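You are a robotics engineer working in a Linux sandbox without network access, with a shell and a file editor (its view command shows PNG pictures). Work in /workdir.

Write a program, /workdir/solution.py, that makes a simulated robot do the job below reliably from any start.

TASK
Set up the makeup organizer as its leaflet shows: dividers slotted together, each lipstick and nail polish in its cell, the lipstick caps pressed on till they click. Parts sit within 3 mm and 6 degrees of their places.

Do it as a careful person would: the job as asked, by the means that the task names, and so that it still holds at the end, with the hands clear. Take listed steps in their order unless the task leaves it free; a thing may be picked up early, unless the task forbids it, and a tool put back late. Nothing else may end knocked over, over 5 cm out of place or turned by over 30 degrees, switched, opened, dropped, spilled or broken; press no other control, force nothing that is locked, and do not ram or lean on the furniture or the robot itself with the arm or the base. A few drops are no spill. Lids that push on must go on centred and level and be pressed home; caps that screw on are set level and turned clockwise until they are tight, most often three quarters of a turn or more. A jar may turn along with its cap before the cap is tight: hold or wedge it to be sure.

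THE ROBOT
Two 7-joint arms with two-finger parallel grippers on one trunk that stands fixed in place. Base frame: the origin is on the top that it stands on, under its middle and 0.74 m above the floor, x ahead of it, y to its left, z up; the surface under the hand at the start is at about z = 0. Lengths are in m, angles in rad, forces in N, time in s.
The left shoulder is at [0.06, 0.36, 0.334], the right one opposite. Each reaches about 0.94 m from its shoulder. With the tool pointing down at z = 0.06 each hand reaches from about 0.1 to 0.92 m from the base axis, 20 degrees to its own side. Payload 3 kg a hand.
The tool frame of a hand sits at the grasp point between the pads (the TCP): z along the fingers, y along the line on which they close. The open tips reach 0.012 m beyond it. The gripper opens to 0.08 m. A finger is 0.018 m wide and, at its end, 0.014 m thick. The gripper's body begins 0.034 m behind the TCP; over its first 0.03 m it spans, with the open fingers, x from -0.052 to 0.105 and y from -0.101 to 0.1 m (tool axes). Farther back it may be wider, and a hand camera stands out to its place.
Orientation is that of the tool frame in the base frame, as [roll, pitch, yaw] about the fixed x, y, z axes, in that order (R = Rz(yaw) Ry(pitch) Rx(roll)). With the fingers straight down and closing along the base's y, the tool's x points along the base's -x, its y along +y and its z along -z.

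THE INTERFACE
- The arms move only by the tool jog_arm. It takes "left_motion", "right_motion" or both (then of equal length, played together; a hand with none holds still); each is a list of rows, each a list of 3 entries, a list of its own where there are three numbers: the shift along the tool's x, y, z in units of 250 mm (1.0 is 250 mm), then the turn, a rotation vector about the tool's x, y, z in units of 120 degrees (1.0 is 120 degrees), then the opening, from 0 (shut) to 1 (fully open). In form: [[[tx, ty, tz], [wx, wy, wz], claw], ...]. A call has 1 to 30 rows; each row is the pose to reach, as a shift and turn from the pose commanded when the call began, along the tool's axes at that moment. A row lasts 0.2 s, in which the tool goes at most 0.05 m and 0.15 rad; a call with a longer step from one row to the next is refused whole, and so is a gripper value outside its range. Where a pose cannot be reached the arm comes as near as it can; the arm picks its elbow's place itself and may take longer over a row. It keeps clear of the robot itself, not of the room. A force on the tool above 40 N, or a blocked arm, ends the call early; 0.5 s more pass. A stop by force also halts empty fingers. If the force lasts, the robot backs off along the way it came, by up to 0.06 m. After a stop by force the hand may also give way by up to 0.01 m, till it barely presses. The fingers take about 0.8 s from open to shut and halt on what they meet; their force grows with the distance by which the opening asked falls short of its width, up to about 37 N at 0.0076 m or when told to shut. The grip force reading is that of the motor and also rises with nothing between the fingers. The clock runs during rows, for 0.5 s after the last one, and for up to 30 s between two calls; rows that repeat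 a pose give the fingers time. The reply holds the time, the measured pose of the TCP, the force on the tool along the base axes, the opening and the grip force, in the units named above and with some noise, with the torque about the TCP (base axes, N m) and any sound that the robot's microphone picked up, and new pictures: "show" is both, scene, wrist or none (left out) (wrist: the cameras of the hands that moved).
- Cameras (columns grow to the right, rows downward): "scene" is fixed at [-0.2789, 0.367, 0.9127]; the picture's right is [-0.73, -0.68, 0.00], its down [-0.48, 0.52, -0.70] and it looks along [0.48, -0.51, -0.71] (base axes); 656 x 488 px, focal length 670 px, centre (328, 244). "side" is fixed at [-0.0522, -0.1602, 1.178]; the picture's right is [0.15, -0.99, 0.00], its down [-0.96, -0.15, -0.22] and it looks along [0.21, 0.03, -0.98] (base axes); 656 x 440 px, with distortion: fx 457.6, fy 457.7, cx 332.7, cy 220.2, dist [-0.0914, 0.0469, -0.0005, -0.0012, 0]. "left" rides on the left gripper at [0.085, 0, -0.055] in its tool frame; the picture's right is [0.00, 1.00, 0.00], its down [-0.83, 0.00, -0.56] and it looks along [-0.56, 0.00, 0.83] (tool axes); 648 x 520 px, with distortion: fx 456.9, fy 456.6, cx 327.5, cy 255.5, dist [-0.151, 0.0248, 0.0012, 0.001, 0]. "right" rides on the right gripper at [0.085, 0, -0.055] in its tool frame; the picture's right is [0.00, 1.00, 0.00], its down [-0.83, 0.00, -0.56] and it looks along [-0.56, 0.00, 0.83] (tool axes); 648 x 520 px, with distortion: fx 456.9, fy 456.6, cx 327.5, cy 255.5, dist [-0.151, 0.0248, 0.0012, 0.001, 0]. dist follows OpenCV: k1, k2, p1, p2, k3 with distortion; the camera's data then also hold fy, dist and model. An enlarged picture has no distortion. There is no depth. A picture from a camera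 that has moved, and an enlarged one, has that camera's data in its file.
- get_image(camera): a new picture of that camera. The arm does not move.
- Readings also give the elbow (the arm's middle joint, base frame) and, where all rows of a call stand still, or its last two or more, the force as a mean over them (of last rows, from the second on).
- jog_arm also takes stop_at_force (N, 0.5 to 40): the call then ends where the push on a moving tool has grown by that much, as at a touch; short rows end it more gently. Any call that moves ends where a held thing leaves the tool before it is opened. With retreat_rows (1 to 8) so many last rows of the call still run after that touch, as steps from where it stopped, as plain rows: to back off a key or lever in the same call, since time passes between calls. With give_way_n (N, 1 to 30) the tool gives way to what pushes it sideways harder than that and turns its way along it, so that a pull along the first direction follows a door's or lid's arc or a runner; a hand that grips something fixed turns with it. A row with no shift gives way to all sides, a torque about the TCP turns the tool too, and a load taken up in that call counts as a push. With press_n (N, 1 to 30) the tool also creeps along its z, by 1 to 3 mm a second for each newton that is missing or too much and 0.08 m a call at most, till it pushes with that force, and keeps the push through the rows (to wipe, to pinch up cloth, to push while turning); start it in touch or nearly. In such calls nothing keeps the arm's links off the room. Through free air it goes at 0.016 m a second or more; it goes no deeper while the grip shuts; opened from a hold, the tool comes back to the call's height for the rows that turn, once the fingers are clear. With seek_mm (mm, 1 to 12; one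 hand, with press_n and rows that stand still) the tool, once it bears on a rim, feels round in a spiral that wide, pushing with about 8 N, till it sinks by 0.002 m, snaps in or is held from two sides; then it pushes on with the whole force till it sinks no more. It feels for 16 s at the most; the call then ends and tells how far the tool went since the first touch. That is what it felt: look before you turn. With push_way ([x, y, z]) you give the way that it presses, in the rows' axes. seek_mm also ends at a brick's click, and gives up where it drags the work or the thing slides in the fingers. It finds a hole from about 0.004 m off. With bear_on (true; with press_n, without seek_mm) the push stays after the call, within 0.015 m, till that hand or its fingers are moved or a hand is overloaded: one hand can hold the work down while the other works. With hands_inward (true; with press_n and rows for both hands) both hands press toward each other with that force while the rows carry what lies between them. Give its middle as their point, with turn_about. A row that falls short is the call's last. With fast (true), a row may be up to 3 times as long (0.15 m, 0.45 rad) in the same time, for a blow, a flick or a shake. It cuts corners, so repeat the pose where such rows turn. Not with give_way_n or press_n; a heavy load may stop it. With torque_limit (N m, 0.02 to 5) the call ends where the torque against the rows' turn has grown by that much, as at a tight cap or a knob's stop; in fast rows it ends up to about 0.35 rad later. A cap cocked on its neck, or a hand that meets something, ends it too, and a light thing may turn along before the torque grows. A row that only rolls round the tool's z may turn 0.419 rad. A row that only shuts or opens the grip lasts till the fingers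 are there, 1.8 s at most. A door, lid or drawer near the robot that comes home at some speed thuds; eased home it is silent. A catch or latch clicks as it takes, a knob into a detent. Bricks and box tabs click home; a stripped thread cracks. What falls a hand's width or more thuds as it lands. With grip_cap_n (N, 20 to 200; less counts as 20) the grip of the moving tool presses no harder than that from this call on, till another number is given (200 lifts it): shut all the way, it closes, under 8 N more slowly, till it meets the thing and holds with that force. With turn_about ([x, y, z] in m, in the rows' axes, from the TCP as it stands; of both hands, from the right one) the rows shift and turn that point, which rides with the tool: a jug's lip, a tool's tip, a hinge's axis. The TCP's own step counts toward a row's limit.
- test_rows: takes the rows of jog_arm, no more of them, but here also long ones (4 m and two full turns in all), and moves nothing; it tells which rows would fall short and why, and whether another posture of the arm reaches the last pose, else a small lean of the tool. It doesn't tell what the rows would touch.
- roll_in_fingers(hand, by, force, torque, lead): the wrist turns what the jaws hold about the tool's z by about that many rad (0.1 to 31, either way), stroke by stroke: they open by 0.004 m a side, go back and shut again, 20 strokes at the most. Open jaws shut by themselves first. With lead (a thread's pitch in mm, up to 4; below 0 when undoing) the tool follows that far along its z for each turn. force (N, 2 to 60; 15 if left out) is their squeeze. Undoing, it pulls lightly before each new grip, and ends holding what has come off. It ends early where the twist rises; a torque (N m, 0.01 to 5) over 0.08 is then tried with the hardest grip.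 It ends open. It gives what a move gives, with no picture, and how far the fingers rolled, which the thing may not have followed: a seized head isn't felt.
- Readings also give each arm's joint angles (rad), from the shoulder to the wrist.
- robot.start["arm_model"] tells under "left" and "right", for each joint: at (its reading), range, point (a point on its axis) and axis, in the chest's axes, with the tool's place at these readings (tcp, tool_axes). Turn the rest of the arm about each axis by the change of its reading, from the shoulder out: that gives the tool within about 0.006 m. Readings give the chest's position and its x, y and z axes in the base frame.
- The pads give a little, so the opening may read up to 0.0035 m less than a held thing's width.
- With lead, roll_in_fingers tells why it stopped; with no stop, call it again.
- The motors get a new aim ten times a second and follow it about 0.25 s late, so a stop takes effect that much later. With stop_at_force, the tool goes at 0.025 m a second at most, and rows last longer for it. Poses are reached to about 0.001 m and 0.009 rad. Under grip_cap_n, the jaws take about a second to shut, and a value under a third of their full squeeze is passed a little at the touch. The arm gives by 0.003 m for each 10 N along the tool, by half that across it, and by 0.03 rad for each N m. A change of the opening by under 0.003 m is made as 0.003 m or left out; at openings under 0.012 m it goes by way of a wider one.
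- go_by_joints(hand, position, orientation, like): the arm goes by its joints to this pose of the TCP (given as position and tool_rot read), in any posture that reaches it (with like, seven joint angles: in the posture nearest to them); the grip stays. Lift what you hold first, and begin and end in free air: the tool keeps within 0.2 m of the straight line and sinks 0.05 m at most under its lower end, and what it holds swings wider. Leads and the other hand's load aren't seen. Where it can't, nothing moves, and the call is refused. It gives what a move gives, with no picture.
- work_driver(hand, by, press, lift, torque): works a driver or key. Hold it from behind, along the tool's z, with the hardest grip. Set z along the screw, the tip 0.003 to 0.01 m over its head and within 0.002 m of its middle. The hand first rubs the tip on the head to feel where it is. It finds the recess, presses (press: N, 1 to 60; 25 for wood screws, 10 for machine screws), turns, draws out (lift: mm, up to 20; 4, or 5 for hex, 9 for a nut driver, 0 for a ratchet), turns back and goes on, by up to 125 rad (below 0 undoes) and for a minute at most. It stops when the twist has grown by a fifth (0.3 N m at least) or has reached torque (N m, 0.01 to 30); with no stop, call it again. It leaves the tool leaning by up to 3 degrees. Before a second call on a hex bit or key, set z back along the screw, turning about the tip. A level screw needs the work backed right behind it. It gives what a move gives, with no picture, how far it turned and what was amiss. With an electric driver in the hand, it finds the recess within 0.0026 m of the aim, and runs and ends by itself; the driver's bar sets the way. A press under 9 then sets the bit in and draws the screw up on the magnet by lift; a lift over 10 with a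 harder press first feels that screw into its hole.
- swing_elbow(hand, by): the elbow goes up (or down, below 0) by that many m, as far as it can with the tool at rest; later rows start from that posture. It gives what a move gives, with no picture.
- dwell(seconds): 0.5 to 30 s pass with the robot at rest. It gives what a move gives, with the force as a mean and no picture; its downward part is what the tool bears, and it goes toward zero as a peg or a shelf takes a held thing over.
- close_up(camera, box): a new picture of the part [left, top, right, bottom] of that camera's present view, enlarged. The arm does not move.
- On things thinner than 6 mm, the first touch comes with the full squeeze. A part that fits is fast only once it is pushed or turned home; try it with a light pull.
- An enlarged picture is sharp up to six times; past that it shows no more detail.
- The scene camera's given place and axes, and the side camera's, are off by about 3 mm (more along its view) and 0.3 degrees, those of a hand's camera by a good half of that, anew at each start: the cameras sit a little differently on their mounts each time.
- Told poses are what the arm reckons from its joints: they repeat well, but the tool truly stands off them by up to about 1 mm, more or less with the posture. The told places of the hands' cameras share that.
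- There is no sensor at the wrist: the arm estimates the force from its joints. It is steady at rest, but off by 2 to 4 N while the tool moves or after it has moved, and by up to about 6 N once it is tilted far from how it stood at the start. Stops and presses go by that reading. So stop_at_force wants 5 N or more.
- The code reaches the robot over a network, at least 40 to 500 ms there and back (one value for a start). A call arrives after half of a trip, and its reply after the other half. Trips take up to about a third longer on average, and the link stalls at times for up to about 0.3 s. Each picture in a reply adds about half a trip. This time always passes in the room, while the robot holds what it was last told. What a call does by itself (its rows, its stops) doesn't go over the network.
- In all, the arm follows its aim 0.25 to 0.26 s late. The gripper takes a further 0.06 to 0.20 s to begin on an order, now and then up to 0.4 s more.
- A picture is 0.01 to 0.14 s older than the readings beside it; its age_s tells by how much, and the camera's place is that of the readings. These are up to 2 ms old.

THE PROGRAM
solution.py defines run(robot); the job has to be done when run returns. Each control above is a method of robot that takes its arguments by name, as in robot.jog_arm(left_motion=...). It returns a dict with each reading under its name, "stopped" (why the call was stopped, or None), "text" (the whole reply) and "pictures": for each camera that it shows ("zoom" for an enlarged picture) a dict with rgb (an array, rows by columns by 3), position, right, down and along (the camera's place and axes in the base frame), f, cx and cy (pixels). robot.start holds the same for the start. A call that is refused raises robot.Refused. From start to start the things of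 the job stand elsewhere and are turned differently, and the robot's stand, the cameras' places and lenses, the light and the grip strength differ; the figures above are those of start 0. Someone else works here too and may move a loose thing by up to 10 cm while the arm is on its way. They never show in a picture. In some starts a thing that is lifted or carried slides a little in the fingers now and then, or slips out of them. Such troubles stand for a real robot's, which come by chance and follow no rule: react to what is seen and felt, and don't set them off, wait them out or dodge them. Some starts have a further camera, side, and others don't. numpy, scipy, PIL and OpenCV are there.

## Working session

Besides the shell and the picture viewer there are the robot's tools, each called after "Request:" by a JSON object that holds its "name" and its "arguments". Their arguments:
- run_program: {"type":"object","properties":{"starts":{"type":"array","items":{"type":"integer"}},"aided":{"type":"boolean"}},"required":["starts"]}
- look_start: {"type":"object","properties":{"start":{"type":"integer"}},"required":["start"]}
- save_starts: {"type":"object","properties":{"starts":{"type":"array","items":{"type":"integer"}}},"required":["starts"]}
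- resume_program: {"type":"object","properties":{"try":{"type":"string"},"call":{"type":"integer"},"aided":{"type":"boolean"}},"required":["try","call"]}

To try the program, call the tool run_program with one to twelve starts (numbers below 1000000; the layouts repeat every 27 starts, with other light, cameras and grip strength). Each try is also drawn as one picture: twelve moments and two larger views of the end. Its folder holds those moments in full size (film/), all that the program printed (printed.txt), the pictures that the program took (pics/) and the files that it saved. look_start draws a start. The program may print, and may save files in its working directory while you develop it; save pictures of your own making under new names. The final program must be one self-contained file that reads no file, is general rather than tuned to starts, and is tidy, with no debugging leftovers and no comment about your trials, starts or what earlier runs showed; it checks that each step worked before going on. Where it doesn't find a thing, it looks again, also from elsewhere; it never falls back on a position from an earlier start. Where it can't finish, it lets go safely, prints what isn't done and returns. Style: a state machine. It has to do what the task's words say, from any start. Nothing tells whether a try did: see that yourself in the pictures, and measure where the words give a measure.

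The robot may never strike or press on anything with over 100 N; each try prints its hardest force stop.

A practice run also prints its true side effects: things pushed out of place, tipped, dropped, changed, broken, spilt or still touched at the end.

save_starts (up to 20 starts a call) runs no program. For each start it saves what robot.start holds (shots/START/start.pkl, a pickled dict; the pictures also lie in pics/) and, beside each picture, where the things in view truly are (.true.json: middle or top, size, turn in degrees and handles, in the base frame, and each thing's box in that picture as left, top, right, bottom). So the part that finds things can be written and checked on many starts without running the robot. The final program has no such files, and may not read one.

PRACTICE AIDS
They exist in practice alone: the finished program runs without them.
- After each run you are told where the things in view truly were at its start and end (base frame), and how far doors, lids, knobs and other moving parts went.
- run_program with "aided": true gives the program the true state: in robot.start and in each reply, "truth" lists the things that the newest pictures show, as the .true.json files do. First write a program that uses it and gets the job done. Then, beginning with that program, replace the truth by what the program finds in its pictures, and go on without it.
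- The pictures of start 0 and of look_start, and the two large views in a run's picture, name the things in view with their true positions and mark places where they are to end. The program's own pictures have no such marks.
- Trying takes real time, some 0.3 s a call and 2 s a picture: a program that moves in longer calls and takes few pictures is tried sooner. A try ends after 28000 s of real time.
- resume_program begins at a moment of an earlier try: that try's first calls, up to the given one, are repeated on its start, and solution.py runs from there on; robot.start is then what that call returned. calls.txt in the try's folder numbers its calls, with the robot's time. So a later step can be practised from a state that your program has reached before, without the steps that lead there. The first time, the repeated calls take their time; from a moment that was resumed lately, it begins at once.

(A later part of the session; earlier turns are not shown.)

```bash
cd /workdir/dev && cat src/e_see.py
```

```text
# ---------------------------------------------------------------- pictures

# The hue in degrees, the saturation and the brightness of each material, all against the green mat.
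PALETTE = {
    RED: ((-10, 10), (0.3, 9), (-9, 9)),
    PINK: ((14, 35), (0.3, 1.2), (-1.3, 9)),
    ORANGE: ((-55, -15), (0.36, 9), (-1.5, 9)),
    PURPLE: ((41, 76), (0.2, 9), (-9, 9)),
    GOLD: ((-84, -55), (0.3, 9), (-9, 9)),
    BLACK: ((-200, 200), (-9, 0.55), (-9, -0.85)),
    WOOD: ((-50, -14), (0.26, 0.95), (-9, 0.3)),
    DARK_WOOD: ((-35, 20), (0.15, 0.5), (-9, -0.25)),
    WHITE: ((-15, 50), (0.055, 0.25), (-0.75, 9)),
    LABEL: ((8, 36), (0.15, 0.55), (-9, -0.4))}


def between(values, bounds, softness):
    return np.clip(np.minimum(values - bounds[0], bounds[1] - values) / softness + 0.5, 0, 1)


def sample(image, pixels, method=cv2.INTER_LINEAR):
    """The values of an image at pixels; beyond its edges they are zero."""
    flat = np.clip(pixels.reshape(-1, 2), -10, 2000).astype(np.float32)
    padded = np.zeros((math.ceil(len(flat) / 1024) * 1024 or 1024, 2), np.float32)
    padded[:len(flat)] = flat
    values = cv2.remap(image, padded.reshape(-1, 1024, 2), None, method, borderMode=cv2.BORDER_CONSTANT)
    return values.reshape(len(padded), -1)[:len(flat)].reshape(pixels.shape[:-1] + image.shape[2:])


class View:
    """A picture from a hand's camera.

    The camera's place is reckoned from the tool's, so that what it sees and where the hand goes agree.
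    For each pixel, `free` tells how far the sight is not blocked by the robot itself.
    """

    FAR = 20.0

    def __init__(self, data, arm, robot_balls):
        self.arm, self.tool = arm, arm.pose
        self.focal = np.array([data["f"], data.get("fy") or data["f"]])
        self.centre = np.array([data["cx"], data["cy"]])
        self.distortion = np.zeros(5) if data.get("dist") is None else np.array(data["dist"], float)
        smooth = cv2.GaussianBlur(np.ascontiguousarray(data["rgb"]).astype(np.float32), (0, 0), 0.7) + 8
        light = smooth.mean(2, keepdims=True)
        self.tones = np.sqrt(np.concatenate([light, 9 * smooth * 80 / light], 2))
        self.size = np.array(smooth.shape[1::-1])
        self.free = np.full(smooth.shape[:2], self.FAR, np.float32)
        self.hide_balls(robot_balls)
        self.hide_fingers(arm.gap, 2 * MM if arm.load is None else 0)
        cv2.rectangle(self.free, (0, 0), self.size - 1, 0, 5)
        self.shares = self.sort_colours(np.log(smooth))

    def mat_tint(self, tints):
        """The mat's colour in this picture. A camera learns it from the table just in front of the robot."""
        rows, columns = np.nonzero(self.free[::6, ::6] == self.FAR)
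        few = tints[6 * rows, 6 * columns]
        if self.arm.mat_tint is None:
            ground = self.at_height(6 * np.column_stack([columns, rows]), 0)
            self.arm.mat_tint = np.median(few[(abs(ground[:, X] - 0.27) < 0.17) & (abs(ground[:, Y]) < 0.6)], 0)
        green = few[norm(few[:, :2] - self.arm.mat_tint[:2]) < 0.04]
        return np.median(green, 0) if len(green) > 200 else self.arm.mat_tint

    def sort_colours(self, logs):
        """For each material, from 0 to 255, whether a pixel has its colour."""
        tints = np.dstack([logs[..., 0] - logs[..., 1], logs[..., 2] - logs[..., 1], logs.mean(2)])
        red, blue, light = cv2.split(tints - self.mat_tint(tints))
        hue, saturation = np.degrees(np.arctan2(blue, red)), np.hypot(red, blue)
        shares = {material: between(hue, hues, 5) * between(saturation, strengths, 0.04) * between(light, lights, 0.2)
                  for material, (hues, strengths, lights) in PALETTE.items()}
        shares[MAT] = between(saturation, (-9, 0.05), 0.03) * between(light, (-1.1, 9), 0.3)
        return {material: (255 * share).astype(np.uint8) for material, share in shares.items()}

    def share(self, material, pixels):
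        return sample(self.shares[material], pixels) / np.float32(255)

    def over_mat(self):
        """Which pixels lie within the convex hull of the mat and show nothing of the robot."""
        clear = self.free == self.FAR
        green = cv2.erode(((self.shares[MAT] > 200) & clear).astype(np.uint8), np.ones((5, 5)))
        _, labels, stats, _ = cv2.connectedComponentsWithStats(green)
        hull = ((stats[:, cv2.CC_STAT_AREA] > 1500)[labels] & (green > 0)).astype(np.uint8)
        if hull.any():
            cv2.fillConvexPoly(hull, cv2.convexHull(cv2.findNonZero(hull)), 1)
        return clear & (hull > 0)

    def is_free(self, pixels, distances):
        return sample(self.free, pixels, cv2.INTER_NEAREST) > distances

    def shows(self, points):
        points = np.atleast_2d(points)
        return self.is_free(self.project(points), norm(points - self.eye))

    @property
    def pose(self):
        return self.tool @ CAMERA_MOUNT @ self.arm.mount_error

    @property
    def eye(self):
        return self.pose[:3, 3]

    def project(self, points):
        pose = self.pose
        local = (points - pose[:3, 3]) @ pose[:3, :3]
        flat = local[..., :2] / np.maximum(local[..., 2:], 1e-3)
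        x, y = flat[..., 0], flat[..., 1]
        k1, k2, p1, p2, k3 = self.distortion
        square = x * x + y * y
        held = np.minimum(square, 1.5)
        scale = 1 + held * (k1 + held * (k2 + held * k3))
        bent = np.stack([x * scale + 2 * p1 * x * y + p2 * (square + 2 * x * x),
                         y * scale + p1 * (square + 2 * y * y) + 2 * p2 * x * y], -1)
        return np.where((square < 4)[..., None], bent, 10 * flat) * self.focal + self.centre

    def rays(self, pixels):
        flat = ((np.asarray(pixels, float) - self.centre) / self.focal).reshape(-1, 1, 2)
        if self.distortion.any() and len(flat):
            flat = cv2.undistortPointsIter(flat, np.eye(3), self.distortion, None, None, (1, 8, 0))
        return unit(np.column_stack([flat[:, 0], np.ones(len(flat))])) @ self.pose[:3, :3].T

    def at_height(self, pixels, height):
        rays = self.rays(pixels)
        return self.eye + rays * ((height - self.eye[Z]) / np.minimum(rays[:, Z], -1e-3))[:, None]

    def pixel_size(self, point):
        return norm(point - self.eye) / self.focal[0]

    def hide(self, points, distance=0.0):
        outline = cv2.convexHull(np.clip(self.project(points), -5000, 5000).round().astype(np.int32))
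        cv2.fillConvexPoly(self.free, outline, distance)

    def hide_balls(self, balls):
        pose = self.pose
        rim = rot(Z, np.arange(10) * math.pi / 5)[..., X] @ pose[:3, :3].T
        balls = balls[(balls[:, :3] - pose[:3, 3]) @ pose[:3, Z] > balls[:, 3] + 0.03]
        distances = norm(balls[:, :3] - pose[:3, 3]) - balls[:, 3]
        for k in np.argsort(-distances):
            self.hide(balls[k, :3] + rim * balls[k, 3] * 1.1, distances[k])

    def hide_fingers(self, gap, margin):
        for side in (-1, 1):
            inner = side * (gap / 2 - margin)
            for box in ([(-0.012, inner, -0.013), (0.012, side * (gap / 2 + 0.019), 0.014)],
                        [(-0.013, side * (gap / 2 + 0.001), -0.04), (0.013, side * (gap / 2 + 0.029), -0.006)]):
                self.hide(apply(self.tool, box_corners(np.array([box]))))


class Outline:
    """The edges of a thing that a view shows, each with how the picture changes across it."""

    STEP = 0.5

    def __init__(self, thing, view, others, reach):
        self.view = view
        eye = view.eye
        pixel = view.pixel_size(thing.middle)
        points, directions = thing.shape.edges(apply(inverse(thing.pose), eye), max(4 * pixel, thing.shape.radius / 50))
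        placed = apply(thing.pose, points)
        pixels = view.project(placed)
        along = view.project(apply(thing.pose, points + 1e-4 * directions)) - pixels
        keep = view.shows(placed) & (norm(along) > 0.25e-4 / pixel)
        points, placed, pixels, normals = points[keep], placed[keep], pixels[keep], unit(along[keep])[:, ::-1] * (1, -1)
        things = [thing] + others
        visible = cast_all(things, eye, unit(placed - eye))[0] > norm(placed - eye) - 0.4 * MM
        (depth, material, face), (depth_after, material_after, face_after) = (
            cast_all(things, eye, view.rays(pixels + side * 0.2 * normals)) for side in (-1, 1))
        keep = visible & ((material != material_after) | (face != face_after) | (abs(depth - depth_after) > 2 * MM))
        self.points, self.pixels, self.normals = points[keep], pixels[keep], normals[keep]
        self.offsets = np.arange(-round(reach) - 2, round(reach) + 2.1, self.STEP)
        self.strength = self.edge_strength(norm(placed[keep] - eye))

    def edge_strength(self, distances):
        along = self.normals[:, ::-1] * (1, -1)
        steps = np.concatenate([self.offsets[:1] - self.STEP, self.offsets, self.offsets[-1:] + self.STEP])
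        line = self.pixels[:, None] + steps[:, None] * self.normals[:, None]
        tones = sum(sample(self.view.tones, line + k * along[:, None]) for k in (-1.5, 0, 1.5)) / 3
        change = norm(tones[:, 2:] - tones[:, :-2]) * self.view.is_free(line[:, 1:-1], distances[:, None])
        return change ** 2 / (change.max(1, keepdims=True) ** 2 + 0.35 ** 2)

    def travel(self, pose):
        """How far each point lies along its normal with the thing at another pose, in pixels."""
        return ((self.view.project(apply(pose, self.points)) - self.pixels) * self.normals).sum(1)

    def pull(self, travel, width):
        """For each point, the way to the edge near it and how much that edge counts."""
        away = self.offsets - travel[:, None]
        weights = self.strength ** 1.5 * np.exp(-0.5 * (away / width) ** 2)
        total = weights.sum(1) + 1e-9
        return (weights * away).sum(1) / total, total / (total + 0.3)

    def support(self, travel):
        """For each point, from 0 to 1, whether the picture has an edge right there."""
        return (self.strength * (abs(self.offsets - travel[:, None]) <= 0.75)).max(1)


def fit_edges(thing, views, others, spread, frame=None, reach=2.5 * MM):
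    """Move a thing till its edges lie on those in the views, and tell the share of them that do.

    The spread says how far it may be off along and about the frame's axes. The thing also keeps how well each of
    these six numbers was pinned down.
    """
    frame = shift(*thing.middle) if frame is None else frame
    start = inverse(frame) @ thing.pose
    spread = np.array(spread, float)
    twist = np.zeros(6)
    pixel = min(view.pixel_size(thing.middle) for view in views)
    for search in (max(reach / pixel, 3), 3):
        outlines = [Outline(thing, view, others, search * pixel / view.pixel_size(thing.middle)) for view in views]
        outlines = [outline for outline in outlines if len(outline.points) > 5]
        if not outlines:
            return 0.0
        slopes = [np.column_stack([outline.travel(frame @ twist_pose(twist + step) @ start) for step in 1e-5 * np.eye(6)])
                  / 1e-5 for outline in outlines]
        change = np.zeros(6)
        for width in np.repeat(np.geomspace(search / 2, 1.0, 6), 3):
            information, push = np.diag(spread ** -2), -(twist + change) / spread ** 2
            for outline, slope in zip(outlines, slopes):
                way, weight = outline.pull(slope @ change, width)
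                weighted = slope.T * weight / 4
                information += weighted @ slope
                push += weighted @ way
            change += np.linalg.solve(information, push) * min(2.0, 1 + 1 / width ** 2)
        twist += change
        thing.pose = frame @ twist_pose(twist) @ start
    thing.information = information
    support = np.concatenate([outline.support(slope @ change) for outline, slope in zip(outlines, slopes)])
    upright = np.concatenate([abs(outline.normals[:, X]) > 0.7 for outline in outlines])
    return np.mean([support[these].sum() / max(4, these.sum()) for these in (upright, ~upright)])


class Likeness:
    """How much better a view's colours agree with a thing than with what lies behind it."""

    def __init__(self, thing, view, others, grid):
        self.view, self.main = view, thing.shape.materials[0]
        eye, middle = view.eye, thing.middle
        sideways = unit(np.cross(middle - eye, (0.8, 0.6, 0)))
        steps = np.linspace(-1.2, 1.2, grid) * thing.shape.radius
        points = middle + steps[:, None, None] * sideways + steps[:, None] * unit(np.cross(middle - eye, sideways))
        rays = unit(points - eye).reshape(-1, 3)
        depth, materials, _ = thing.cast(eye, rays)
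        inside = np.isfinite(depth)
        around = cv2.erode(np.minimum(depth, 9).reshape(grid, grid), np.ones((grid // 20 * 2 + 1,) * 2)).ravel()
        keep = around < 9
        rays, inside, materials = rays[keep], inside[keep], materials[keep]
        depth = np.where(inside, depth[keep], around[keep])
        depth_behind, behind, _ = cast_all(others, eye, rays)
        stands_out = (behind != materials) & ~((behind == DARK_WOOD) & (materials == WOOD))
        keep = np.where(inside, (depth < depth_behind + 1 * MM) & stands_out, behind == MAT)
        self.whole = max(1, inside.sum())
        self.points = (eye + rays * depth[:, None])[keep]
        self.materials, self.behind = np.where(inside, materials, -1)[keep], behind[keep]

    def scores(self, shifts=np.zeros((1, 3))):
        """For each shift of the thing, the evidence for it and the most that there could be."""
        view = self.view
        points = self.points + shifts[:, None]
        pixels = view.project(points)
        shown = view.is_free(pixels, norm(points - view.eye))
        evidence = np.zeros(shown.shape)
        for material, behind in set(zip(self.materials, self.behind)):
            these = (self.materials == material) & (self.behind == behind)
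            if material < 0:
                evidence[:, these] = -view.share(self.main, pixels[:, these])
            else:
                own = view.share(material, pixels[:, these])
                bare = np.maximum(view.share(MAT, pixels[:, these]), view.share(behind, pixels[:, these]))
                evidence[:, these] = 0.1 + 0.9 * own - 1.1 * (1 - own) * bare
        return (evidence * shown).sum(1), shown[:, self.materials >= 0].sum(1)


def judge(thing, views, others):
    """How well the views agree with a thing, from -1 to 1, and how many whole sights of it they add up to."""
    evidence = possible = sights = 0
    for view in views:
        likeness = Likeness(thing, view, others, 51)
        scores, most = likeness.scores(shift_grid(2.5 * view.pixel_size(thing.middle), 1))
        best = scores.argmax()
        evidence, possible, sights = evidence + scores[best], possible + most[best], sights + most[best] / likeness.whole
    return evidence / max(1, possible), sights


def shift_grid(reach, count):
    steps = np.linspace(-reach, reach, 2 * count + 1)
    return np.array([(x, y, 0) for x in steps for y in steps])


def match_colours(thing, views, others, poses, shifts, grid=41):
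    """Put a thing at the best of these poses, each tried with all the shifts."""
    best = (-np.inf, thing.pose)
    for thing.pose in poses:
        scores = sum(Likeness(thing, view, others, grid).scores(shifts)[0] for view in views) - norm(shifts)
        if scores.max() > best[0]:
            best = (scores.max(), shift(*shifts[scores.argmax()]) @ thing.pose)
    thing.pose = best[1]
```

```bash
cd /workdir/dev && cat src/f_find.py
```

```text
# ---------------------------------------------------------------- finding the things

ON_TABLE = (4 * MM, 4 * MM, 0.6 * MM, 0.2 * DEG, 0.2 * DEG, 4 * DEG)
IN_SLOT = (0.3 * MM, 0.3 * MM, 0.6 * MM, 0.4 * DEG, 0.4 * DEG, 0.2 * DEG)
UNCALIBRATED = np.repeat([5 * MM, 1 * DEG], 3)
CLEAR_LIKENESS, FAIR_LIKENESS, POOR_LIKENESS = 0.6, 0.33, 0.1
SHARP_FIT, FAIR_FIT = 0.72, 0.42
IN_HAND = (0.8 * MM, 0.5 * MM, 0.7 * MM, 0.3 * DEG, 1 * DEG, 0.4 * DEG)
SLIPS = sorted((0.012 * slide + 0.02 * abs(across) + 0.006 * abs(swing), slide * MM, across * MM, swing * DEG)
               for slide in (0, 2, 4, 6, 8.5, 11) for across in (0, -2, 2)
               for swing in (0, -3, 3, -6, 6, -10, 10, -15, 15, -20, 20, -26, 26))
RACK_SLOTS = [shift(y=y * MM, z=SEAT[RACK]) for y in (60, 20, -20, -60)]


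def showing(thing, views):
    """The views that hold some of a thing, those with the most of it first."""
    counts = [view.shows(apply(thing.pose, thing.shape.skin[::7])).sum() for view in views]
    return [views[k] for k in np.argsort(counts, kind="stable")[::-1] if counts[k]]


class Table:
    """Everything on the table, kept up to date with the pictures."""

    def __init__(self):
        self.leaflet, self.tray, self.rack = Thing(LEAFLET), Thing(TRAY), Thing(RACK)
        dividers = [Thing(LONG), Thing(SHORT), Thing(SHORT), Thing(SHORT)]
        for divider, slot in zip(dividers, RACK_SLOTS):
            divider.base, divider.local = self.rack, slot
        self.parts = dividers + [Thing(kind, None if kind == CAP else colour)
                                 for kind in (POLISH, LIPSTICK, CAP) for colour in COLOURS]

    @property
    def things(self):
        return [self.leaflet, self.tray, self.rack] + self.parts

    def known(self, *but):
        return [thing for thing in self.things if thing.pose is not None and thing not in but]

    def lost(self):
        return [thing for thing in self.things if thing.local is None]

    def riders(self, base):
        return [thing for thing in self.parts if thing.base is base]

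    def update(self, views):
        """Check all that is believed against new views, and look for what is lost or has come into view."""
        unseen = [thing for thing in self.things
                  if thing.pose is not None and thing.base is None and not self.review(thing, views)]
        for thing in self.lost():
            self.find(thing, views)
        for thing in unseen:
            if thing in self.parts:
                self.find_moved(thing, views)

    def review(self, thing, views):
        """Follow a thing that is not quite where it was, or give it up for lost. Tells whether it was in view."""
        views = showing(thing, views)
        likeness, sights = judge(thing, views, self.known(thing))
        if sights < 0.4:
            return False
        if likeness < FAIR_LIKENESS:
            believed = thing.pose
            better, sights = self.settle(thing, views, 8 * MM)
            if better < max(FAIR_LIKENESS, likeness + 0.15) or sights < 0.4:
                thing.pose = believed
                if likeness < POOR_LIKENESS:
                    thing.lose()
        return True

    def measure(self, thing, views):
        """Measure a thing that rests near its believed pose. Tells the share of its edges that were found."""
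        thing.level()
        start, others, best = thing.pose, self.known(thing), (0.0, 0.0, thing.pose)
        if thing.is_divider and thing.base is self.tray:
            return fit_edges(thing, views, others, IN_SLOT, reach=1 * MM) if views else 0.0
        reach = max(2.5 * MM, 0.04 * thing.shape.radius)
        for x, y in ((0, 0), (0, 1), (0, -1), (1, 0), (-1, 0)) if views else ():
            thing.pose = shift(*rot(Z, heading(start[:3, X])) @ (x * reach, y * reach, 0)) @ start
            support = fit_edges(thing, views, others, ON_TABLE, reach=reach)
            best = max(best, (support - 0.04 * abs(x + y), support, thing.pose), key=lambda fit: fit[0])
            if best[0] > SHARP_FIT:
                break
        _, support, thing.pose = best
        return support

    def measure_held(self, thing, view):
        """Measure how a thing sits in the fingers, where it may have swung or slid. Tells how sharp the fit is."""
        tool, others = thing.base.pose, self.known(thing)
        down = -tool[Z, :3] * (1, 0, 1)
        best = (0.0, 0.0, thing.hold)
        for doubt, slide, across, swing in SLIPS:
            if best[0] > 0.85 - doubt:
                break
            thing.local = shift(*down * slide + np.cross(down, (0, across, 0))) @ turn(Y, swing) @ thing.hold
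            support = fit_edges(thing, [view], others, IN_HAND, tool, 1.5 * MM)
            best = max(best, (support - doubt - 0.06 * (doubt > 0), support, thing.local), key=lambda fit: fit[0])
        score, support, thing.local = best
        if score < support:
            thing.hold = thing.local
        return support

    def find_mouth(self, cap, view):
        """Turn a cap's pose the right way round: its open end is a dark disc in a bright ring."""
        length = cap.shape.bounds[1, Z]
        facing = unit(view.eye - cap.middle) @ cap.pose[:3, Z]
        rings = apply(cap.pose @ shift(z=length * (facing > 0)),
                      np.multiply.outer((2 * MM, 4 * MM, 6 * MM, 10.3 * MM), rot(Z, CIRCLE)[..., X]))
        ways = rings[-1] - view.eye
        in_sight = view.shows(rings[-1]) & (cast_all(self.known(cap), view.eye, unit(ways))[0] > norm(ways) - 3 * MM)
        if abs(facing) > 0.35 and in_sight.mean() > 0.8:
            light = sample(view.tones, view.project(rings))[..., 0] ** 2
            if (np.median(light[:-1]) < 0.62 * np.median(light[-1])) == (facing > 0):
                cap.pose = cap.pose @ shift(z=length) @ turn(Y, math.pi)
            cap.mouth_known = True

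    def find_front(self, views):
        """Turn the tray's pose the right way round, by its label and its slots."""
        tray, others, fits = self.tray, self.known(self.tray), []
        for pose in tray.spun((0, 180)):
            fits.append([0, pose])
            for view in views:
                tray.pose = pose
                fits[-1][0] += fit_edges(tray, [view], others, UNCALIBRATED, reach=5 * MM)
        tray.pose = max(fits, key=lambda fit: fit[0])[1]

    def settle(self, thing, views, reach):
        """Measure a thing that may be some way from its believed pose, and judge the result."""
        others = self.known(thing)
        spins = [0] if thing.is_round and thing.stands else [0, -4, 4, -8, 8]
        match_colours(thing, views[:3], others, thing.spun(spins), shift_grid(reach, 4))
        self.measure(thing, views)
        return judge(thing, views, others)

    def find(self, thing, views):
        if thing is self.leaflet:
            return self.find_leaflet(views)
        whole = thing.with_riders(self.riders(thing)) if self.riders(thing) else thing
        thing.pose = self.search(whole, views, self.patches(thing, views), FAIR_LIKENESS)
        if thing is self.tray and thing.pose is not None and thing.last_seen is not None:
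            thing.pose = max(thing.spun((0, 180)), key=lambda pose: pose[:3, X] @ thing.last_seen[:3, X])
        thing.mouth_known = False
        return thing.pose is not None

    def find_moved(self, thing, views):
        believed = thing.pose
        patches = [patch for patch in self.patches(thing, views) if norm(patch[0] - thing.middle) < 0.13]
        thing.pose = None
        found = self.search(thing, views, patches, 0.5)
        thing.pose = believed if found is None else found
        thing.mouth_known &= found is None

    def find_leaflet(self, views):
        leaflet = self.leaflet
        leaflet.pose = shift(0.5, 0, 0) @ turn(Y, 30 * DEG)
        for reach, count, turns in ((0.3, 12, (-10, 0, 10)), (0.03, 5, range(-9, 10, 3)), (0.006, 3, (-1, 0, 1))):
            match_colours(leaflet, views, [], leaflet.spun(turns), shift_grid(reach, count), 25)
        fit_edges(leaflet, views, [], ON_TABLE, reach=8 * MM)
        likeness, sights = judge(leaflet, views, [])
        if likeness < FAIR_LIKENESS or sights < 0.3:
            leaflet.pose = None
        return leaflet.pose is not None

    def patches(self, thing, views):
        """Places on the mat with a thing's colour and no known thing to account for it, the widest first."""
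        material, stride, found = thing.shape.materials[0], 3, []
        alike = [other for other in self.known() if other.kind in (LEAFLET, RACK, LONG, SHORT)
                 or material in other.shape.materials or material in (WOOD, DARK_WOOD)]
        for view in views:
            coloured = view.shares[material][::stride, ::stride] > 128
            mask = np.zeros(coloured.shape, np.uint8)
            rows, columns = np.nonzero(coloured & view.over_mat[::stride, ::stride])
            pixels = np.column_stack([columns, rows]) * stride
            for offset in ((0, 0), (4, 4), (-4, -4), (4, -4), (-4, 4)):
                pixels = pixels[cast_all(alike, view.eye, view.rays(pixels + offset))[1] == MAT]
            mask[pixels[:, 1] // stride, pixels[:, 0] // stride] = 1
            mask = cv2.morphologyEx(mask, cv2.MORPH_CLOSE, np.ones((3, 3)))
            _, _, stats, centres = cv2.connectedComponentsWithStats(mask)
            places = view.at_height(centres[1:] * stride, min(thing.shape.middle[Z], 0.025))
            areas = stats[1:, cv2.CC_STAT_AREA] * (stride * view.pixel_size(places)) ** 2
            found += [(area, place, view) for area, place in zip(areas, places) if area > 0.04 * thing.shape.radius ** 2]
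        return [patch[1:] for patch in sorted(found, key=lambda patch: -patch[0])]

    def search(self, thing, views, patches, least):
        """The pose near one of the patches at which the thing agrees best with the views, or None."""
        others, radius = self.known(), thing.shape.radius
        best = (least, None)
        for poses, (place, view) in itertools.product(thing.resting_poses(), patches[:5]):
            seeing = [view] + [other for other in views if other is not view and other.shows(place)[0]]
            match_colours(thing, seeing[:2], others, [shift(*place[:2]) @ pose for pose in poses],
                          shift_grid(0.55 * radius, 6), 25 if radius < 0.06 else 41)
            likeness, sights = self.settle(thing, seeing, 0.12 * radius)
            if likeness > best[0] and sights > 0.55:
                best = (likeness, thing.pose)
                if likeness > CLEAR_LIKENESS:
                    break
        thing.pose = None
        return best[1]


MOUNT_SPREAD = np.repeat([2 * MM, 0.3 * DEG], 3)
POSTURE_SPREAD = np.repeat([0.35 * MM, 0.06 * DEG], 3)


def calibrate(arm, views, table):
    """Work out from views of the tray how a camera sits on its hand. Tells how far the views disagree."""
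    tray, others = table.tray, table.known(table.tray)
    tray.level()
    for reach in (5 * MM, 2 * MM):
        start, frame = tray.pose, shift(*tray.middle)
        weights = np.concatenate([MOUNT_SPREAD, (0.01, 0.01, 0.4 * MM, 0.1 * DEG, 0.1 * DEG, 5 * DEG)]) ** -2
        normal, push = np.diag(weights), -weights * np.r_[twist_between(np.eye(4), arm.mount_error), np.zeros(6)]
        sightings = []
        for view in views:
            tray.pose = start
            if fit_edges(tray, [view], others, UNCALIBRATED, reach=reach) > 0.4:
                seen = twist_between(frame, tray.pose @ inverse(start) @ frame)
                weight = np.linalg.inv(np.linalg.inv(tray.information) + np.diag(POSTURE_SPREAD ** 2))
                slope = np.hstack([-adjoint(inverse(frame) @ view.pose), np.eye(6)])
                normal, push = normal + slope.T @ weight @ slope, push + slope.T @ weight @ seen
                sightings.append((slope, seen))
        errors = np.linalg.solve(normal, push)
        arm.mount_error = arm.mount_error @ twist_pose(errors[:6])
        tray.pose = frame @ twist_pose(errors[6:]) @ inverse(frame) @ start
    if len(sightings) < max(4, len(views) - 1):
        return np.inf
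    return max(norm((slope @ errors - seen)[:2]) for slope, seen in sightings)
```

```bash
cd /workdir/dev && cat src/b_arm.py src/c_drive.py
```

```text
# ---------------------------------------------------------------- the arms and what they may hit

UPPER_ARM = np.array([0.0825, 0, 0.316])
FOREARM = np.array([-0.0825, 0, 0.384])
WRIST_TO_TOOL = np.array([-0.088, 0, 0.207])
PARKED = np.array([-0.8, -0.3, 0.0, 2.35, 0.0, 1.09, -0.3])
READY = np.array([0.2, -0.35, 0.0, 2.4, 0.0, 1.09, 0.0])

# Balls that cover the right arm: link, centre in that link's frame, radius. The left arm mirrors it.
BALLS = np.array([
    (0, 0, 0, -0.30, 0.075), (0, -0.07, 0, -0.29, 0.08), (0, 0, 0, -0.24, 0.068), (0, 0, 0, -0.18, 0.06),
    (0, 0, 0, -0.12, 0.06), (1, 0, -0.08, 0, 0.06), (1, 0, -0.03, 0, 0.062), (1, 0, -0.025, -0.07, 0.06),
    (2, 0, 0.03, 0, 0.062), (2, 0, 0.08, 0, 0.06), (2, 0, 0.025, 0.07, 0.06), (2, 0, 0, 0.12, 0.06),
    (2, 0, 0, 0.17, 0.06), (3, 0, 0, 0.216, 0.06), (3, 0.03, 0.015, 0.265, 0.055),
    (3, 0.0825, 0.06, 0.316, 0.055), (3, 0.0825, 0.02, 0.316, 0.055), (4, 0, -0.02, 0, 0.055),
    (4, 0, -0.06, 0, 0.055), (4, -0.06, -0.01, 0.05, 0.055), (4, -0.0825, 0, 0.1, 0.06),
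    (5, 0, 0, -0.22, 0.06), (5, 0, 0.04, -0.175, 0.05), (5, 0, 0.078, -0.125, 0.036),
    (5, 0, 0.088, -0.07, 0.036), (5, 0, 0.075, 0, 0.055), (6, 0, 0, 0, 0.052), (6, -0.085, 0, 0.01, 0.048),
    (6, -0.085, 0, -0.035, 0.05), (7, 0, 0, -0.135, 0.048), (7, 0, 0.075, -0.088, 0.03),
    (7, 0, -0.075, -0.088, 0.03), (7, 0, 0, -0.08, 0.035), (7, 0, 0.078, -0.058, 0.027),
    (7, 0, -0.078, -0.058, 0.027), (7, 0.087, 0, -0.058, 0.025)])
BALL_LINK, BALL_CENTRE, BALL_RADIUS = BALLS[:, 0].astype(int), BALLS[:, 1:4], BALLS[:, 4]
OWN_PAIRS = np.array([(i, j) for i, j in itertools.combinations(range(len(BALLS)), 2)
                      if (BALL_LINK[i] <= 1 and BALL_LINK[j] >= 5) or (BALL_LINK[i] <= 3 and BALL_LINK[j] >= 6)
                      or (BALL_LINK[i] == 5 and BALL_CENTRE[i, Z] < -0.1 and BALL_CENTRE[j, Z] > -0.1
                          and BALL_LINK[j] == 7)])
TRUNK = np.array([(0.015 - 0.225 * z, 0, z, 0.025) for z in np.arange(0.1, 0.76, 0.03)]
                 + [(x, 0, 0.08, 0.032) for x in (-0.09, -0.05, -0.01, 0.035)] + [(0, 0, 0.025, 0.05)]
                 + [(-0.14, y, 0.82, 0.07) for y in (-0.05, 0, 0.05)])
WORK_LOW, WORK_HIGH = np.array([-0.45, -0.85]), np.array([0.69, 0.9])
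ABOVE_THINGS, ABOVE_LEAFLET = 0.07, 0.27
ARM_MARGIN = 0.012
HAND_MARGIN = 0.022
JOINT_WEIGHTS = np.array([1, 1, 1, 1, 0.6, 0.6, 0.3])
FULL_OPENING = 0.08


def hand_boxes(opening):
    """The lowest and highest corners of boxes that cover a hand, in its tool frame."""
    half = opening / 2
    return np.array([
        [(-0.032, -0.102, -0.125), (0.032, 0.102, -0.034)],
        [(-0.045, -0.045, -0.21), (0.045, 0.045, -0.1)],
        [(-0.052, -0.05, -0.1), (-0.03, 0.05, -0.043)],
        [(0.03, -0.018, -0.09), (0.09, 0.018, -0.046)],
        [(0.09, -0.018, -0.09), (0.104, 0.018, -0.055)],
        [(-0.009, half, -0.008), (0.009, half + 0.0145, 0.012)],
        [(-0.009, -half - 0.0145, -0.008), (0.009, -half, 0.012)],
        [(-0.0105, half, -0.034), (0.0105, half + 0.026, -0.008)],
        [(-0.0105, -half - 0.026, -0.034), (0.0105, -half, -0.008)]])


def box_corners(boxes):
    picks = np.array(list(itertools.product((0, 1), repeat=3)))
    return boxes[:, picks, np.arange(3)].reshape(-1, 3)


def box_gap(boxes, pose, balls):
    """The least distance between boxes that ride on a pose and balls (x, y, z, radius)."""
    local = (balls[:, :3] - pose[:3, 3]) @ pose[:3, :3]
    near = ((local > boxes[:, 0].min(0) - 0.04 - balls[:, 3:]) & (local < boxes[:, 1].max(0) + 0.04 + balls[:, 3:])).all(1)
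    if not near.any():
        return 0.04
    local = local[near, None]
    beyond = np.maximum(boxes[:, 0] - local, local - boxes[:, 1])
    distance = norm(np.maximum(beyond, 0)) + np.minimum(beyond.max(-1), 0)
    return min(0.04, (distance - balls[near, 3:]).min())


class Arm:
    """One arm's kinematics, and what it was last told."""

    def __init__(self, name, start):
        model = start["arm_model"][name]
        self.name = name
        self.shoulder = np.array(start["chest position"]) + model["point"][0]
        self.mirror = np.array([1.0, np.sign(model["axis"][0][Z]), 1.0])
        self.limits = np.array(model["range"])
        self.joints = self.pose = self.aim = self.force = self.gap = None
        self.opening = FULL_OPENING
        self.load = self.held_gap = None
        self.mount_error = np.eye(4)
        self.calibrated = False
        self.mat_tint = None

    def read(self, reply):
        name = self.name
        self.joints = np.array(reply[name + "_joint angles"])
        self.pose = make_pose(reply[name + "_position"],
                              Rotation.from_euler("xyz", reply[name + "_tool_rot"]).as_matrix())
        self.force = np.array(reply[name + "_ft_force"])
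        self.gap = reply[name + "_finger_gap"]

    @staticmethod
    def chain(joints):
        """Origins and axes of the links of a right arm, about its shoulder."""
        axes = [np.broadcast_to(np.eye(3), joints.shape[:-1] + (3, 3))]
        for k in range(7):
            axes.append(axes[-1] @ rot(Y if k % 2 else Z, joints[..., k]))
        elbow = axes[3] @ UPPER_ARM
        wrist = elbow + axes[4] @ FOREARM
        return [0 * elbow] * 4 + [elbow, wrist, wrist, wrist + axes[6] @ WRIST_TO_TOOL], axes

    def to_chain(self, pose):
        return (pose[:3, 3] - self.shoulder) * self.mirror, pose[:3, :3] * np.outer(self.mirror, self.mirror)

    def tool_at(self, joints):
        origins, axes = self.chain(joints)
        poses = np.tile(np.eye(4), joints.shape[:-1] + (1, 1))
        poses[..., :3, :3] = axes[7] * np.outer(self.mirror, self.mirror)
        poses[..., :3, 3] = origins[7] * self.mirror + self.shoulder
        return poses

    def ball_centres(self, joints):
        origins, axes = self.chain(joints)
        origins, axes = np.stack(origins, -2)[..., BALL_LINK, :], np.stack(axes, -3)[..., BALL_LINK, :, :]
        return (origins + (axes @ BALL_CENTRE[:, :, None])[..., 0]) * self.mirror + self.shoulder

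    def balls(self, joints=None):
        return np.column_stack([self.ball_centres(self.joints if joints is None else joints), BALL_RADIUS])

    def joint_room(self, joints):
        return np.minimum(joints - self.limits[:, 0], self.limits[:, 1] - joints).min(-1)

    def postures(self, pose):
        """The joint angles that reach a pose, for a sweep of the last joint."""
        position, rotation = self.to_chain(pose)
        q7 = np.arange(self.limits[6, 0], self.limits[6, 1], 0.04)
        hand = rotation @ rot(Z, -q7)
        wrist = position - hand @ WRIST_TO_TOOL
        upper, fore = norm(UPPER_ARM), norm(FOREARM)
        bend = (norm(wrist) ** 2 - upper ** 2 - fore ** 2) / (2 * upper * fore)
        q4 = (np.arccos(np.clip(bend, -1, 1)) + math.atan2(UPPER_ARM[X], UPPER_ARM[Z])
              - math.atan2(FOREARM[X], FOREARM[Z]))
        in_forearm = rot(Y, -q4) @ UPPER_ARM + FOREARM
        in_hand = np.einsum("nji,nj->ni", hand, wrist)
        sine = -in_hand[:, Y] / in_forearm[:, X]
        valid = (abs(bend) < 1) & (abs(sine) < 1)
        hand, q4, q7, in_forearm, in_hand, sine = (a[valid] for a in (hand, q4, q7, in_forearm, in_hand, sine))
        found = []
        for q5 in (np.arcsin(sine), wrap(math.pi - np.arcsin(sine))):
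            q6 = wrap(np.arctan2(in_forearm[:, X] * np.cos(q5), in_forearm[:, Z])
                      - np.arctan2(in_hand[:, X], in_hand[:, Z]))
            axes = hand @ rot(Y, -q6) @ rot(Z, -q5) @ rot(Y, -q4)
            q1 = np.arctan2(axes[:, Y, Z], axes[:, X, Z])
            q2 = np.arccos(np.clip(axes[:, Z, Z], -1, 1))
            q3 = np.arctan2(axes[:, Z, Y], -axes[:, Z, X])
            found.append(np.column_stack([q1, q2, q3, q4, q5, q6, q7]))
            found.append(np.column_stack([wrap(q1 + math.pi), -q2, wrap(q3 + math.pi), q4, q5, q6, q7]))
        found = np.concatenate(found)
        return found[self.joint_room(found) > 0]

    def follow(self, joints, pose):
        """The least change of these postures that brings the tool to a nearby pose, and which got there."""
        position, rotation = self.to_chain(pose)
        for _ in range(4):
            origins, axes = self.chain(joints)
            error = np.hstack([position - origins[7],
                               Rotation.from_matrix(rotation @ axes[7].transpose(0, 2, 1)).as_rotvec()])
            lines = np.stack([axes[k + 1][..., Y if k % 2 else Z] for k in range(7)], 1)
            levers = origins[7][:, None] - np.stack(origins[1:], 1)
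            jacobian = np.concatenate([np.cross(lines, levers), lines], 2)
            normal = jacobian.transpose(0, 2, 1) @ jacobian + 1e-5 * np.eye(6)
            joints = joints + (jacobian @ np.linalg.solve(normal, error[..., None]))[..., 0]
        return joints, norm(error) < 0.002

    def strain(self, joints):
        """How awkward postures are: twisted, stretched or near the end of a joint's range."""
        return (0.4 * abs(joints[..., 2]) + 0.4 * abs(joints[..., 4]) + 0.08 * abs(joints[..., 6] + 0.4)
                + 6 * np.maximum(0.25 - self.joint_room(joints), 0) + 1.5 * np.maximum(1.2 - joints[..., 3], 0)
                + 2 * np.maximum(0.35 - joints[..., 5], 0))

    def is_near(self, joints, distance):
        """Whether all links are within a distance of where they are in a posture."""
        return norm(self.ball_centres(joints) - self.ball_centres(self.joints)).max() < distance


class Room:
    """Distances between the robot and everything else."""

    def __init__(self, arms, table):
        self.arms, self.table = arms, table

    def other(self, arm):
        return next(a for a in self.arms if a is not arm)

    @property
    def floor(self):
        """How low a hand may go: it stays high until the leaflet has been found."""
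        return ABOVE_LEAFLET if self.table.leaflet.pose is None else 0.0

    def obstacles(self, *but):
        """The trunk, the arms' feet and the surfaces of all things that are not in a hand, as balls."""
        fixed = np.concatenate([TRUNK] + [arm.balls()[BALL_LINK == 0] for arm in self.arms]) + (0, 0, 0, 6 * MM)
        return np.concatenate([fixed] + [thing.balls() for thing in self.table.known(*but)
                                         if thing.base not in self.arms])

    def hand_gap(self, pose, opening, balls):
        """The least distance of a hand from the balls and the edge of the work space."""
        boxes = hand_boxes(opening)
        corners = apply(pose, box_corners(boxes))
        return min(box_gap(boxes, pose, balls), (corners[:, :2] - WORK_LOW).min(), (WORK_HIGH - corners[:, :2]).min())

    def hand_height(self, pose, opening):
        return apply(pose, box_corners(hand_boxes(opening)))[:, Z].min() - self.floor

    def arm_gap(self, arm, joints, other_joints=None):
        """For each posture, the least distance of the links from the robot itself and from the room."""
        centres = arm.ball_centres(joints)
        first, second = OWN_PAIRS.T
        gaps = [norm(centres[:, first] - centres[:, second]) - BALL_RADIUS[first] - BALL_RADIUS[second]]
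        centres, radii = centres[:, BALL_LINK >= 2], BALL_RADIUS[BALL_LINK >= 2]
        links = BALL_LINK[BALL_LINK >= 2] < 7
        balls = np.concatenate([TRUNK, self.other(arm).balls(other_joints)])
        flat = centres.reshape(-1, 3)
        squares = (flat ** 2).sum(1)[:, None] + (balls[:, :3] ** 2).sum(1) - 2 * flat @ balls[:, :3].T
        gaps.append((np.sqrt(np.maximum(squares, 0)) - balls[:, 3]).min(1).reshape(len(joints), -1) - radii - 0.008)
        lowest = np.maximum(ABOVE_THINGS, self.floor * (centres[:, links, X] > 0.3))
        gaps.append(centres[:, links, Z] - radii[links] - lowest)
        gaps.append(np.minimum(centres[..., :2] - WORK_LOW, WORK_HIGH - centres[..., :2]).min(-1) - radii + 0.015)
        if self.table.leaflet.pose is not None:
            gaps.append(self.table.leaflet.distance(centres[:, links]) - radii[links] - 0.005)
        return np.concatenate(gaps, 1).min(1)

    def best_posture(self, arm, poses, other_joints=PARKED, shun=()):
        """The easiest way for an arm to run straight through the poses: (cost, first joints) or None.

        The last pose is the tightest, so the search begins there and works back.
        """
        joints = arm.postures(poses[-1])
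        cost = arm.strain(joints)
        order = np.argsort(cost)[arm.joint_room(joints[np.argsort(cost)]) > 0.04]
        if not len(order):
            return None
        joints, cost = joints[order], cost[order]
        gap = self.arm_gap(arm, joints, other_joints)
        keep = np.flatnonzero(gap > ARM_MARGIN)
        keep = keep[::max(1, len(keep) // 24)]
        joints, cost, gap = joints[keep], cost[keep], gap[keep]
        for later, earlier in zip(poses[:0:-1], poses[-2::-1]):
            for pose in line_between(later, earlier, 0.04):
                if not len(joints):
                    return None
                moved, arrived = arm.follow(joints, pose)
                gap = np.minimum(gap, self.arm_gap(arm, moved, other_joints))
                keep = (arrived & (gap > ARM_MARGIN) & (arm.joint_room(moved) > 0.03)
                        & (abs(moved - joints).max(1) < 0.6))
                joints, cost, gap = moved[keep], np.maximum(cost, arm.strain(moved))[keep], gap[keep]
        cost = cost + 40 * np.maximum(0.04 - gap, 0)
        for name, bad in shun:
            if name == arm.name and len(joints):
                cost[abs(joints - bad).max(1) < 0.25] = np.inf
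        if not np.isfinite(cost).any():
            return None
        return cost.min(), joints[cost.argmin()]


class Route:
    """A search for a way through free air from where an arm is to a posture."""

    def __init__(self, room, arm, goal):
        self.room, self.arm = room, arm
        self.balls = room.obstacles()
        self.ends = np.array([arm.joints, goal])
        poses = [arm.tool_at(joints) for joints in self.ends]
        self.end_places = np.array([pose[:3, 3] for pose in poses])
        self.end_arm_gaps = room.arm_gap(arm, self.ends)
        self.end_hand_gaps = np.array([self.hand_gap(pose) for pose in poses])

    def hand_gap(self, pose):
        load, opening = self.arm.load, max(self.arm.opening, self.arm.gap)
        gap = min(self.room.hand_gap(pose, opening, self.balls), self.room.hand_height(pose, opening) - 0.03)
        return gap if load is None else min(gap, load.gap_to(pose @ load.local, self.balls))

    def is_clear(self, start, end):
        """Whether the arm can go between two postures with all joints turning evenly.

        Only near the two ends of the route may it come as close to anything as it is there.
        """
        count = max(3, math.ceil(abs(end - start).max() / 0.04))
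        joints = np.linspace(start, end, count)
        needed = (self.end_arm_gaps + 0.01 * norm(joints[:, None] - self.ends)).min(1)
        if (self.room.arm_gap(self.arm, joints) < np.minimum(needed, ARM_MARGIN + 0.005) - 0.002).any():
            return False
        poses = self.arm.tool_at(joints)
        places = poses[:, :3, 3]
        if places[:, Z].min() < min(places[0, Z], places[-1, Z]) - 0.035:
            return False
        needed = (self.end_hand_gaps + 0.15 * norm(places[:, None] - self.end_places)).min(1)
        return all(self.hand_gap(pose) > min(least, HAND_MARGIN) - 0.002 for pose, least in zip(poses, needed))

    def raised(self, joints):
        """A posture and those that bring the hand straight up from it."""
        arm, chain = self.arm, [joints]
        for rise in (0.03, 0.05, 0.07):
            higher, arrived = arm.follow(chain[-1][None], shift(z=rise) @ arm.tool_at(chain[-1]))
            if not (arrived[0] and arm.joint_room(higher[0]) > 0.02 and self.is_clear(chain[-1], higher[0])):
                break
            chain.append(higher[0])
        return chain

    def find(self):
        """The postures to go through, or None."""
        start, goal = self.ends
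        if self.is_clear(start, goal):
            return [goal]
        trees = [[(joints, k - 1) for k, joints in enumerate(self.raised(end))] for end in self.ends]
        random, limits = np.random.default_rng(0), self.arm.limits
        grown = trees
        for attempt in range(500):
            for tree in grown:
                facing = trees[tree is trees[0]]
                nearest = self.nearest(facing, tree[-1][0])
                if self.is_clear(tree[-1][0], facing[nearest][0]):
                    path = self.branch(tree, len(tree) - 1)[::-1] + self.branch(facing, nearest)
                    return self.shorten(path if tree is trees[0] else path[::-1])
            middle = (READY, start, goal, start + (goal - start) * random.random())[attempt % 4]
            aim = np.clip(middle + random.normal(0, min(0.02 * attempt, 0.7), 7), limits[:, 0] + 0.1, limits[:, 1] - 0.1)
            grown = [tree for tree in trees if self.grow(tree, aim)]
        return None

    def grow(self, tree, aim):
        nearest = self.nearest(tree, aim)
        origin = tree[nearest][0]
        for reach in (1.2, 0.4):
            joints = origin + (aim - origin) * min(1, reach / max(norm(aim - origin), 1e-6))
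            if self.arm.tool_at(joints)[Z, 3] > 0.15 and self.is_clear(origin, joints):
                tree.append((joints, nearest))
                return True
        return False

    @staticmethod
    def nearest(tree, joints):
        return int(norm((np.array([node[0] for node in tree]) - joints) * JOINT_WEIGHTS).argmin())

    @staticmethod
    def branch(tree, index):
        found = []
        while index >= 0:
            joints, index = tree[index]
            found.append(joints)
        return found

    def shorten(self, path):
        kept, index = [], 0
        while index < len(path) - 1:
            index = next((k for k in range(len(path) - 1, index + 1, -1) if self.is_clear(path[index], path[k])),
                         index + 1)
            kept.append(path[index])
        return kept


# ---------------------------------------------------------------- moving and taking pictures

CAMERA_MOUNT = shift(0.085, 0, -0.055) @ turn(Y, -34.2 * DEG) @ turn(Z, 90 * DEG)
ROW_SHIFT, ROW_TURN, MOST_ROWS = 0.25, 120 * DEG, 30


class Driver:
    """The robot's controls, in terms of poses."""

    def __init__(self, robot, table):
        self.robot = robot
        self.arms = [Arm(name, robot.start) for name in ("left", "right")]
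        self.room = Room(self.arms, table)
        self.shunned = []
        self.reply = None
        self.take(robot.start)
        for arm in self.arms:
            arm.aim = arm.pose

    def take(self, reply):
        self.reply = reply
        for arm in self.arms:
            arm.read(reply)
        for arm in self.arms:
            if arm.load is not None and arm.gap < 0.4 * arm.held_gap:
                dropped, arm.load, arm.aim = arm.load, None, arm.pose
                dropped.lose()
                raise Setback("the %s slipped out of the fingers" % dropped.name)

    @staticmethod
    def rows(arm, twists):
        return [[(twist[:3] / ROW_SHIFT).tolist(), (twist[3:] / ROW_TURN).tolist(), arm.opening / FULL_OPENING]
                for twist in twists]

    def jog(self, arm, goal, step=0.03, pause=0, **options):
        """Move straight to a pose, so far in each row. Tells whether the hand arrived."""
        twist = twist_between(arm.aim, goal)
        count = max(1, math.ceil(max(norm(twist[:3]) / step, norm(twist[3:]) / 0.12)))
        if count + pause > MOST_ROWS:
            return (self.jog(arm, arm.aim @ twist_pose(twist / 2), step, **options)
                    and self.jog(arm, goal, step, pause, **options))
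        twists = [twist * min(k / count, 1) for k in range(1, count + pause + 1)]
        self.take(self.robot.jog_arm(**{arm.name + "_motion": self.rows(arm, twists)}, **options))
        miss = twist_between(goal, arm.pose)
        arrived = not self.reply["stopped"] and norm(miss[:3]) < 6 * MM and norm(miss[3:]) < 2.5 * DEG
        arm.aim = goal if arrived else arm.pose
        return arrived

    def feel(self, arm, goal, step, force):
        """Move slowly towards a pose till something pushes back. Tells whether the hand got there."""
        return self.jog(arm, goal, step, stop_at_force=force)

    def set_opening(self, arm, opening, **options):
        arm.opening = float(np.clip(opening, 0, FULL_OPENING))
        self.jog(arm, arm.aim, pause=2, **options)

    def travel(self, arm, joints):
        """Go through free air to a posture."""
        for _ in range(4):
            if arm.is_near(joints, 2 * MM):
                return
            route = Route(self.room, arm, joints).find()
            if route is None:
                break
            steps = [step for start, end in zip([arm.joints] + route, route)
                     for step in np.linspace(start, end, math.ceil(norm((end - start) * JOINT_WEIGHTS) / 0.9) + 1)[1:]]
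            if all(self.go_by_joints(arm, step) for step in steps):
                return
        self.shunned.append((arm.name, joints))
        raise Setback("the %s arm found no way" % arm.name)

    def go_by_joints(self, arm, joints):
        """Go to a nearby posture; where the robot will not, lead the tool the same way. Tells whether it is there."""
        pose = arm.tool_at(joints)
        try:
            self.take(self.robot.go_by_joints(
                hand=arm.name, position=pose[:3, 3].tolist(), like=joints.tolist(),
                orientation=Rotation.from_matrix(pose[:3, :3]).as_euler("xyz").tolist()))
            arrived = not self.reply["stopped"] and norm(arm.pose[:3, 3] - pose[:3, 3]) < 5 * MM
            arm.aim = pose if arrived else arm.pose
        except self.robot.Refused:
            arrived = all(self.jog(arm, between) for between in arm.tool_at(np.linspace(arm.joints, joints, 4)[1:]))
        return arrived and arm.is_near(joints, 0.06)

    def park(self, arm):
        if not arm.is_near(PARKED, 0.06):
            self.travel(arm, PARKED)

    def bring(self, arm, joints):
        """Get the other arm out of the way, then go to a posture."""
        self.park(self.room.other(arm))
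        self.travel(arm, joints)

    def try_to_bring(self, arm, joints):
        load = arm.load
        try:
            self.bring(arm, joints)
        except Setback:
            if arm.load is not load:
                raise
            return False
        return True

    def picture(self, arm):
        return self.view(arm, self.robot.get_image(camera=arm.name)["pictures"][arm.name])

    def close_up(self, view, points):
        """An enlarged picture of the part of a view, just taken, that holds these points."""
        pixels = np.clip(view.project(points), 0, view.size)
        low, high = pixels.min(0), pixels.max(0)
        half = view.size / 2 * np.clip(((high - low + 30) / view.size).max(), 0.2, 1)
        middle = np.clip((low + high) / 2, half, view.size - half)
        box = np.concatenate([middle - half, middle + half]).round().astype(int).tolist()
        return self.view(view.arm, self.robot.close_up(camera=view.arm.name, box=box)["pictures"]["zoom"])

    def view(self, arm, data):
        return View(data, arm, np.concatenate([TRUNK, arm.balls()[BALL_LINK <= 1], self.room.other(arm).balls()]))


def viewing_pose(point, distance, yaw, pitch):
    """The tool pose at which the hand's camera looks at a point; at 34 degrees of pitch it looks straight down."""
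    rotation = (turn(Z, yaw) @ TOOL_DOWN @ turn(Y, pitch) @ CAMERA_MOUNT)[:3, :3]
    return make_pose(point, rotation) @ shift(z=-distance) @ inverse(CAMERA_MOUNT)
```

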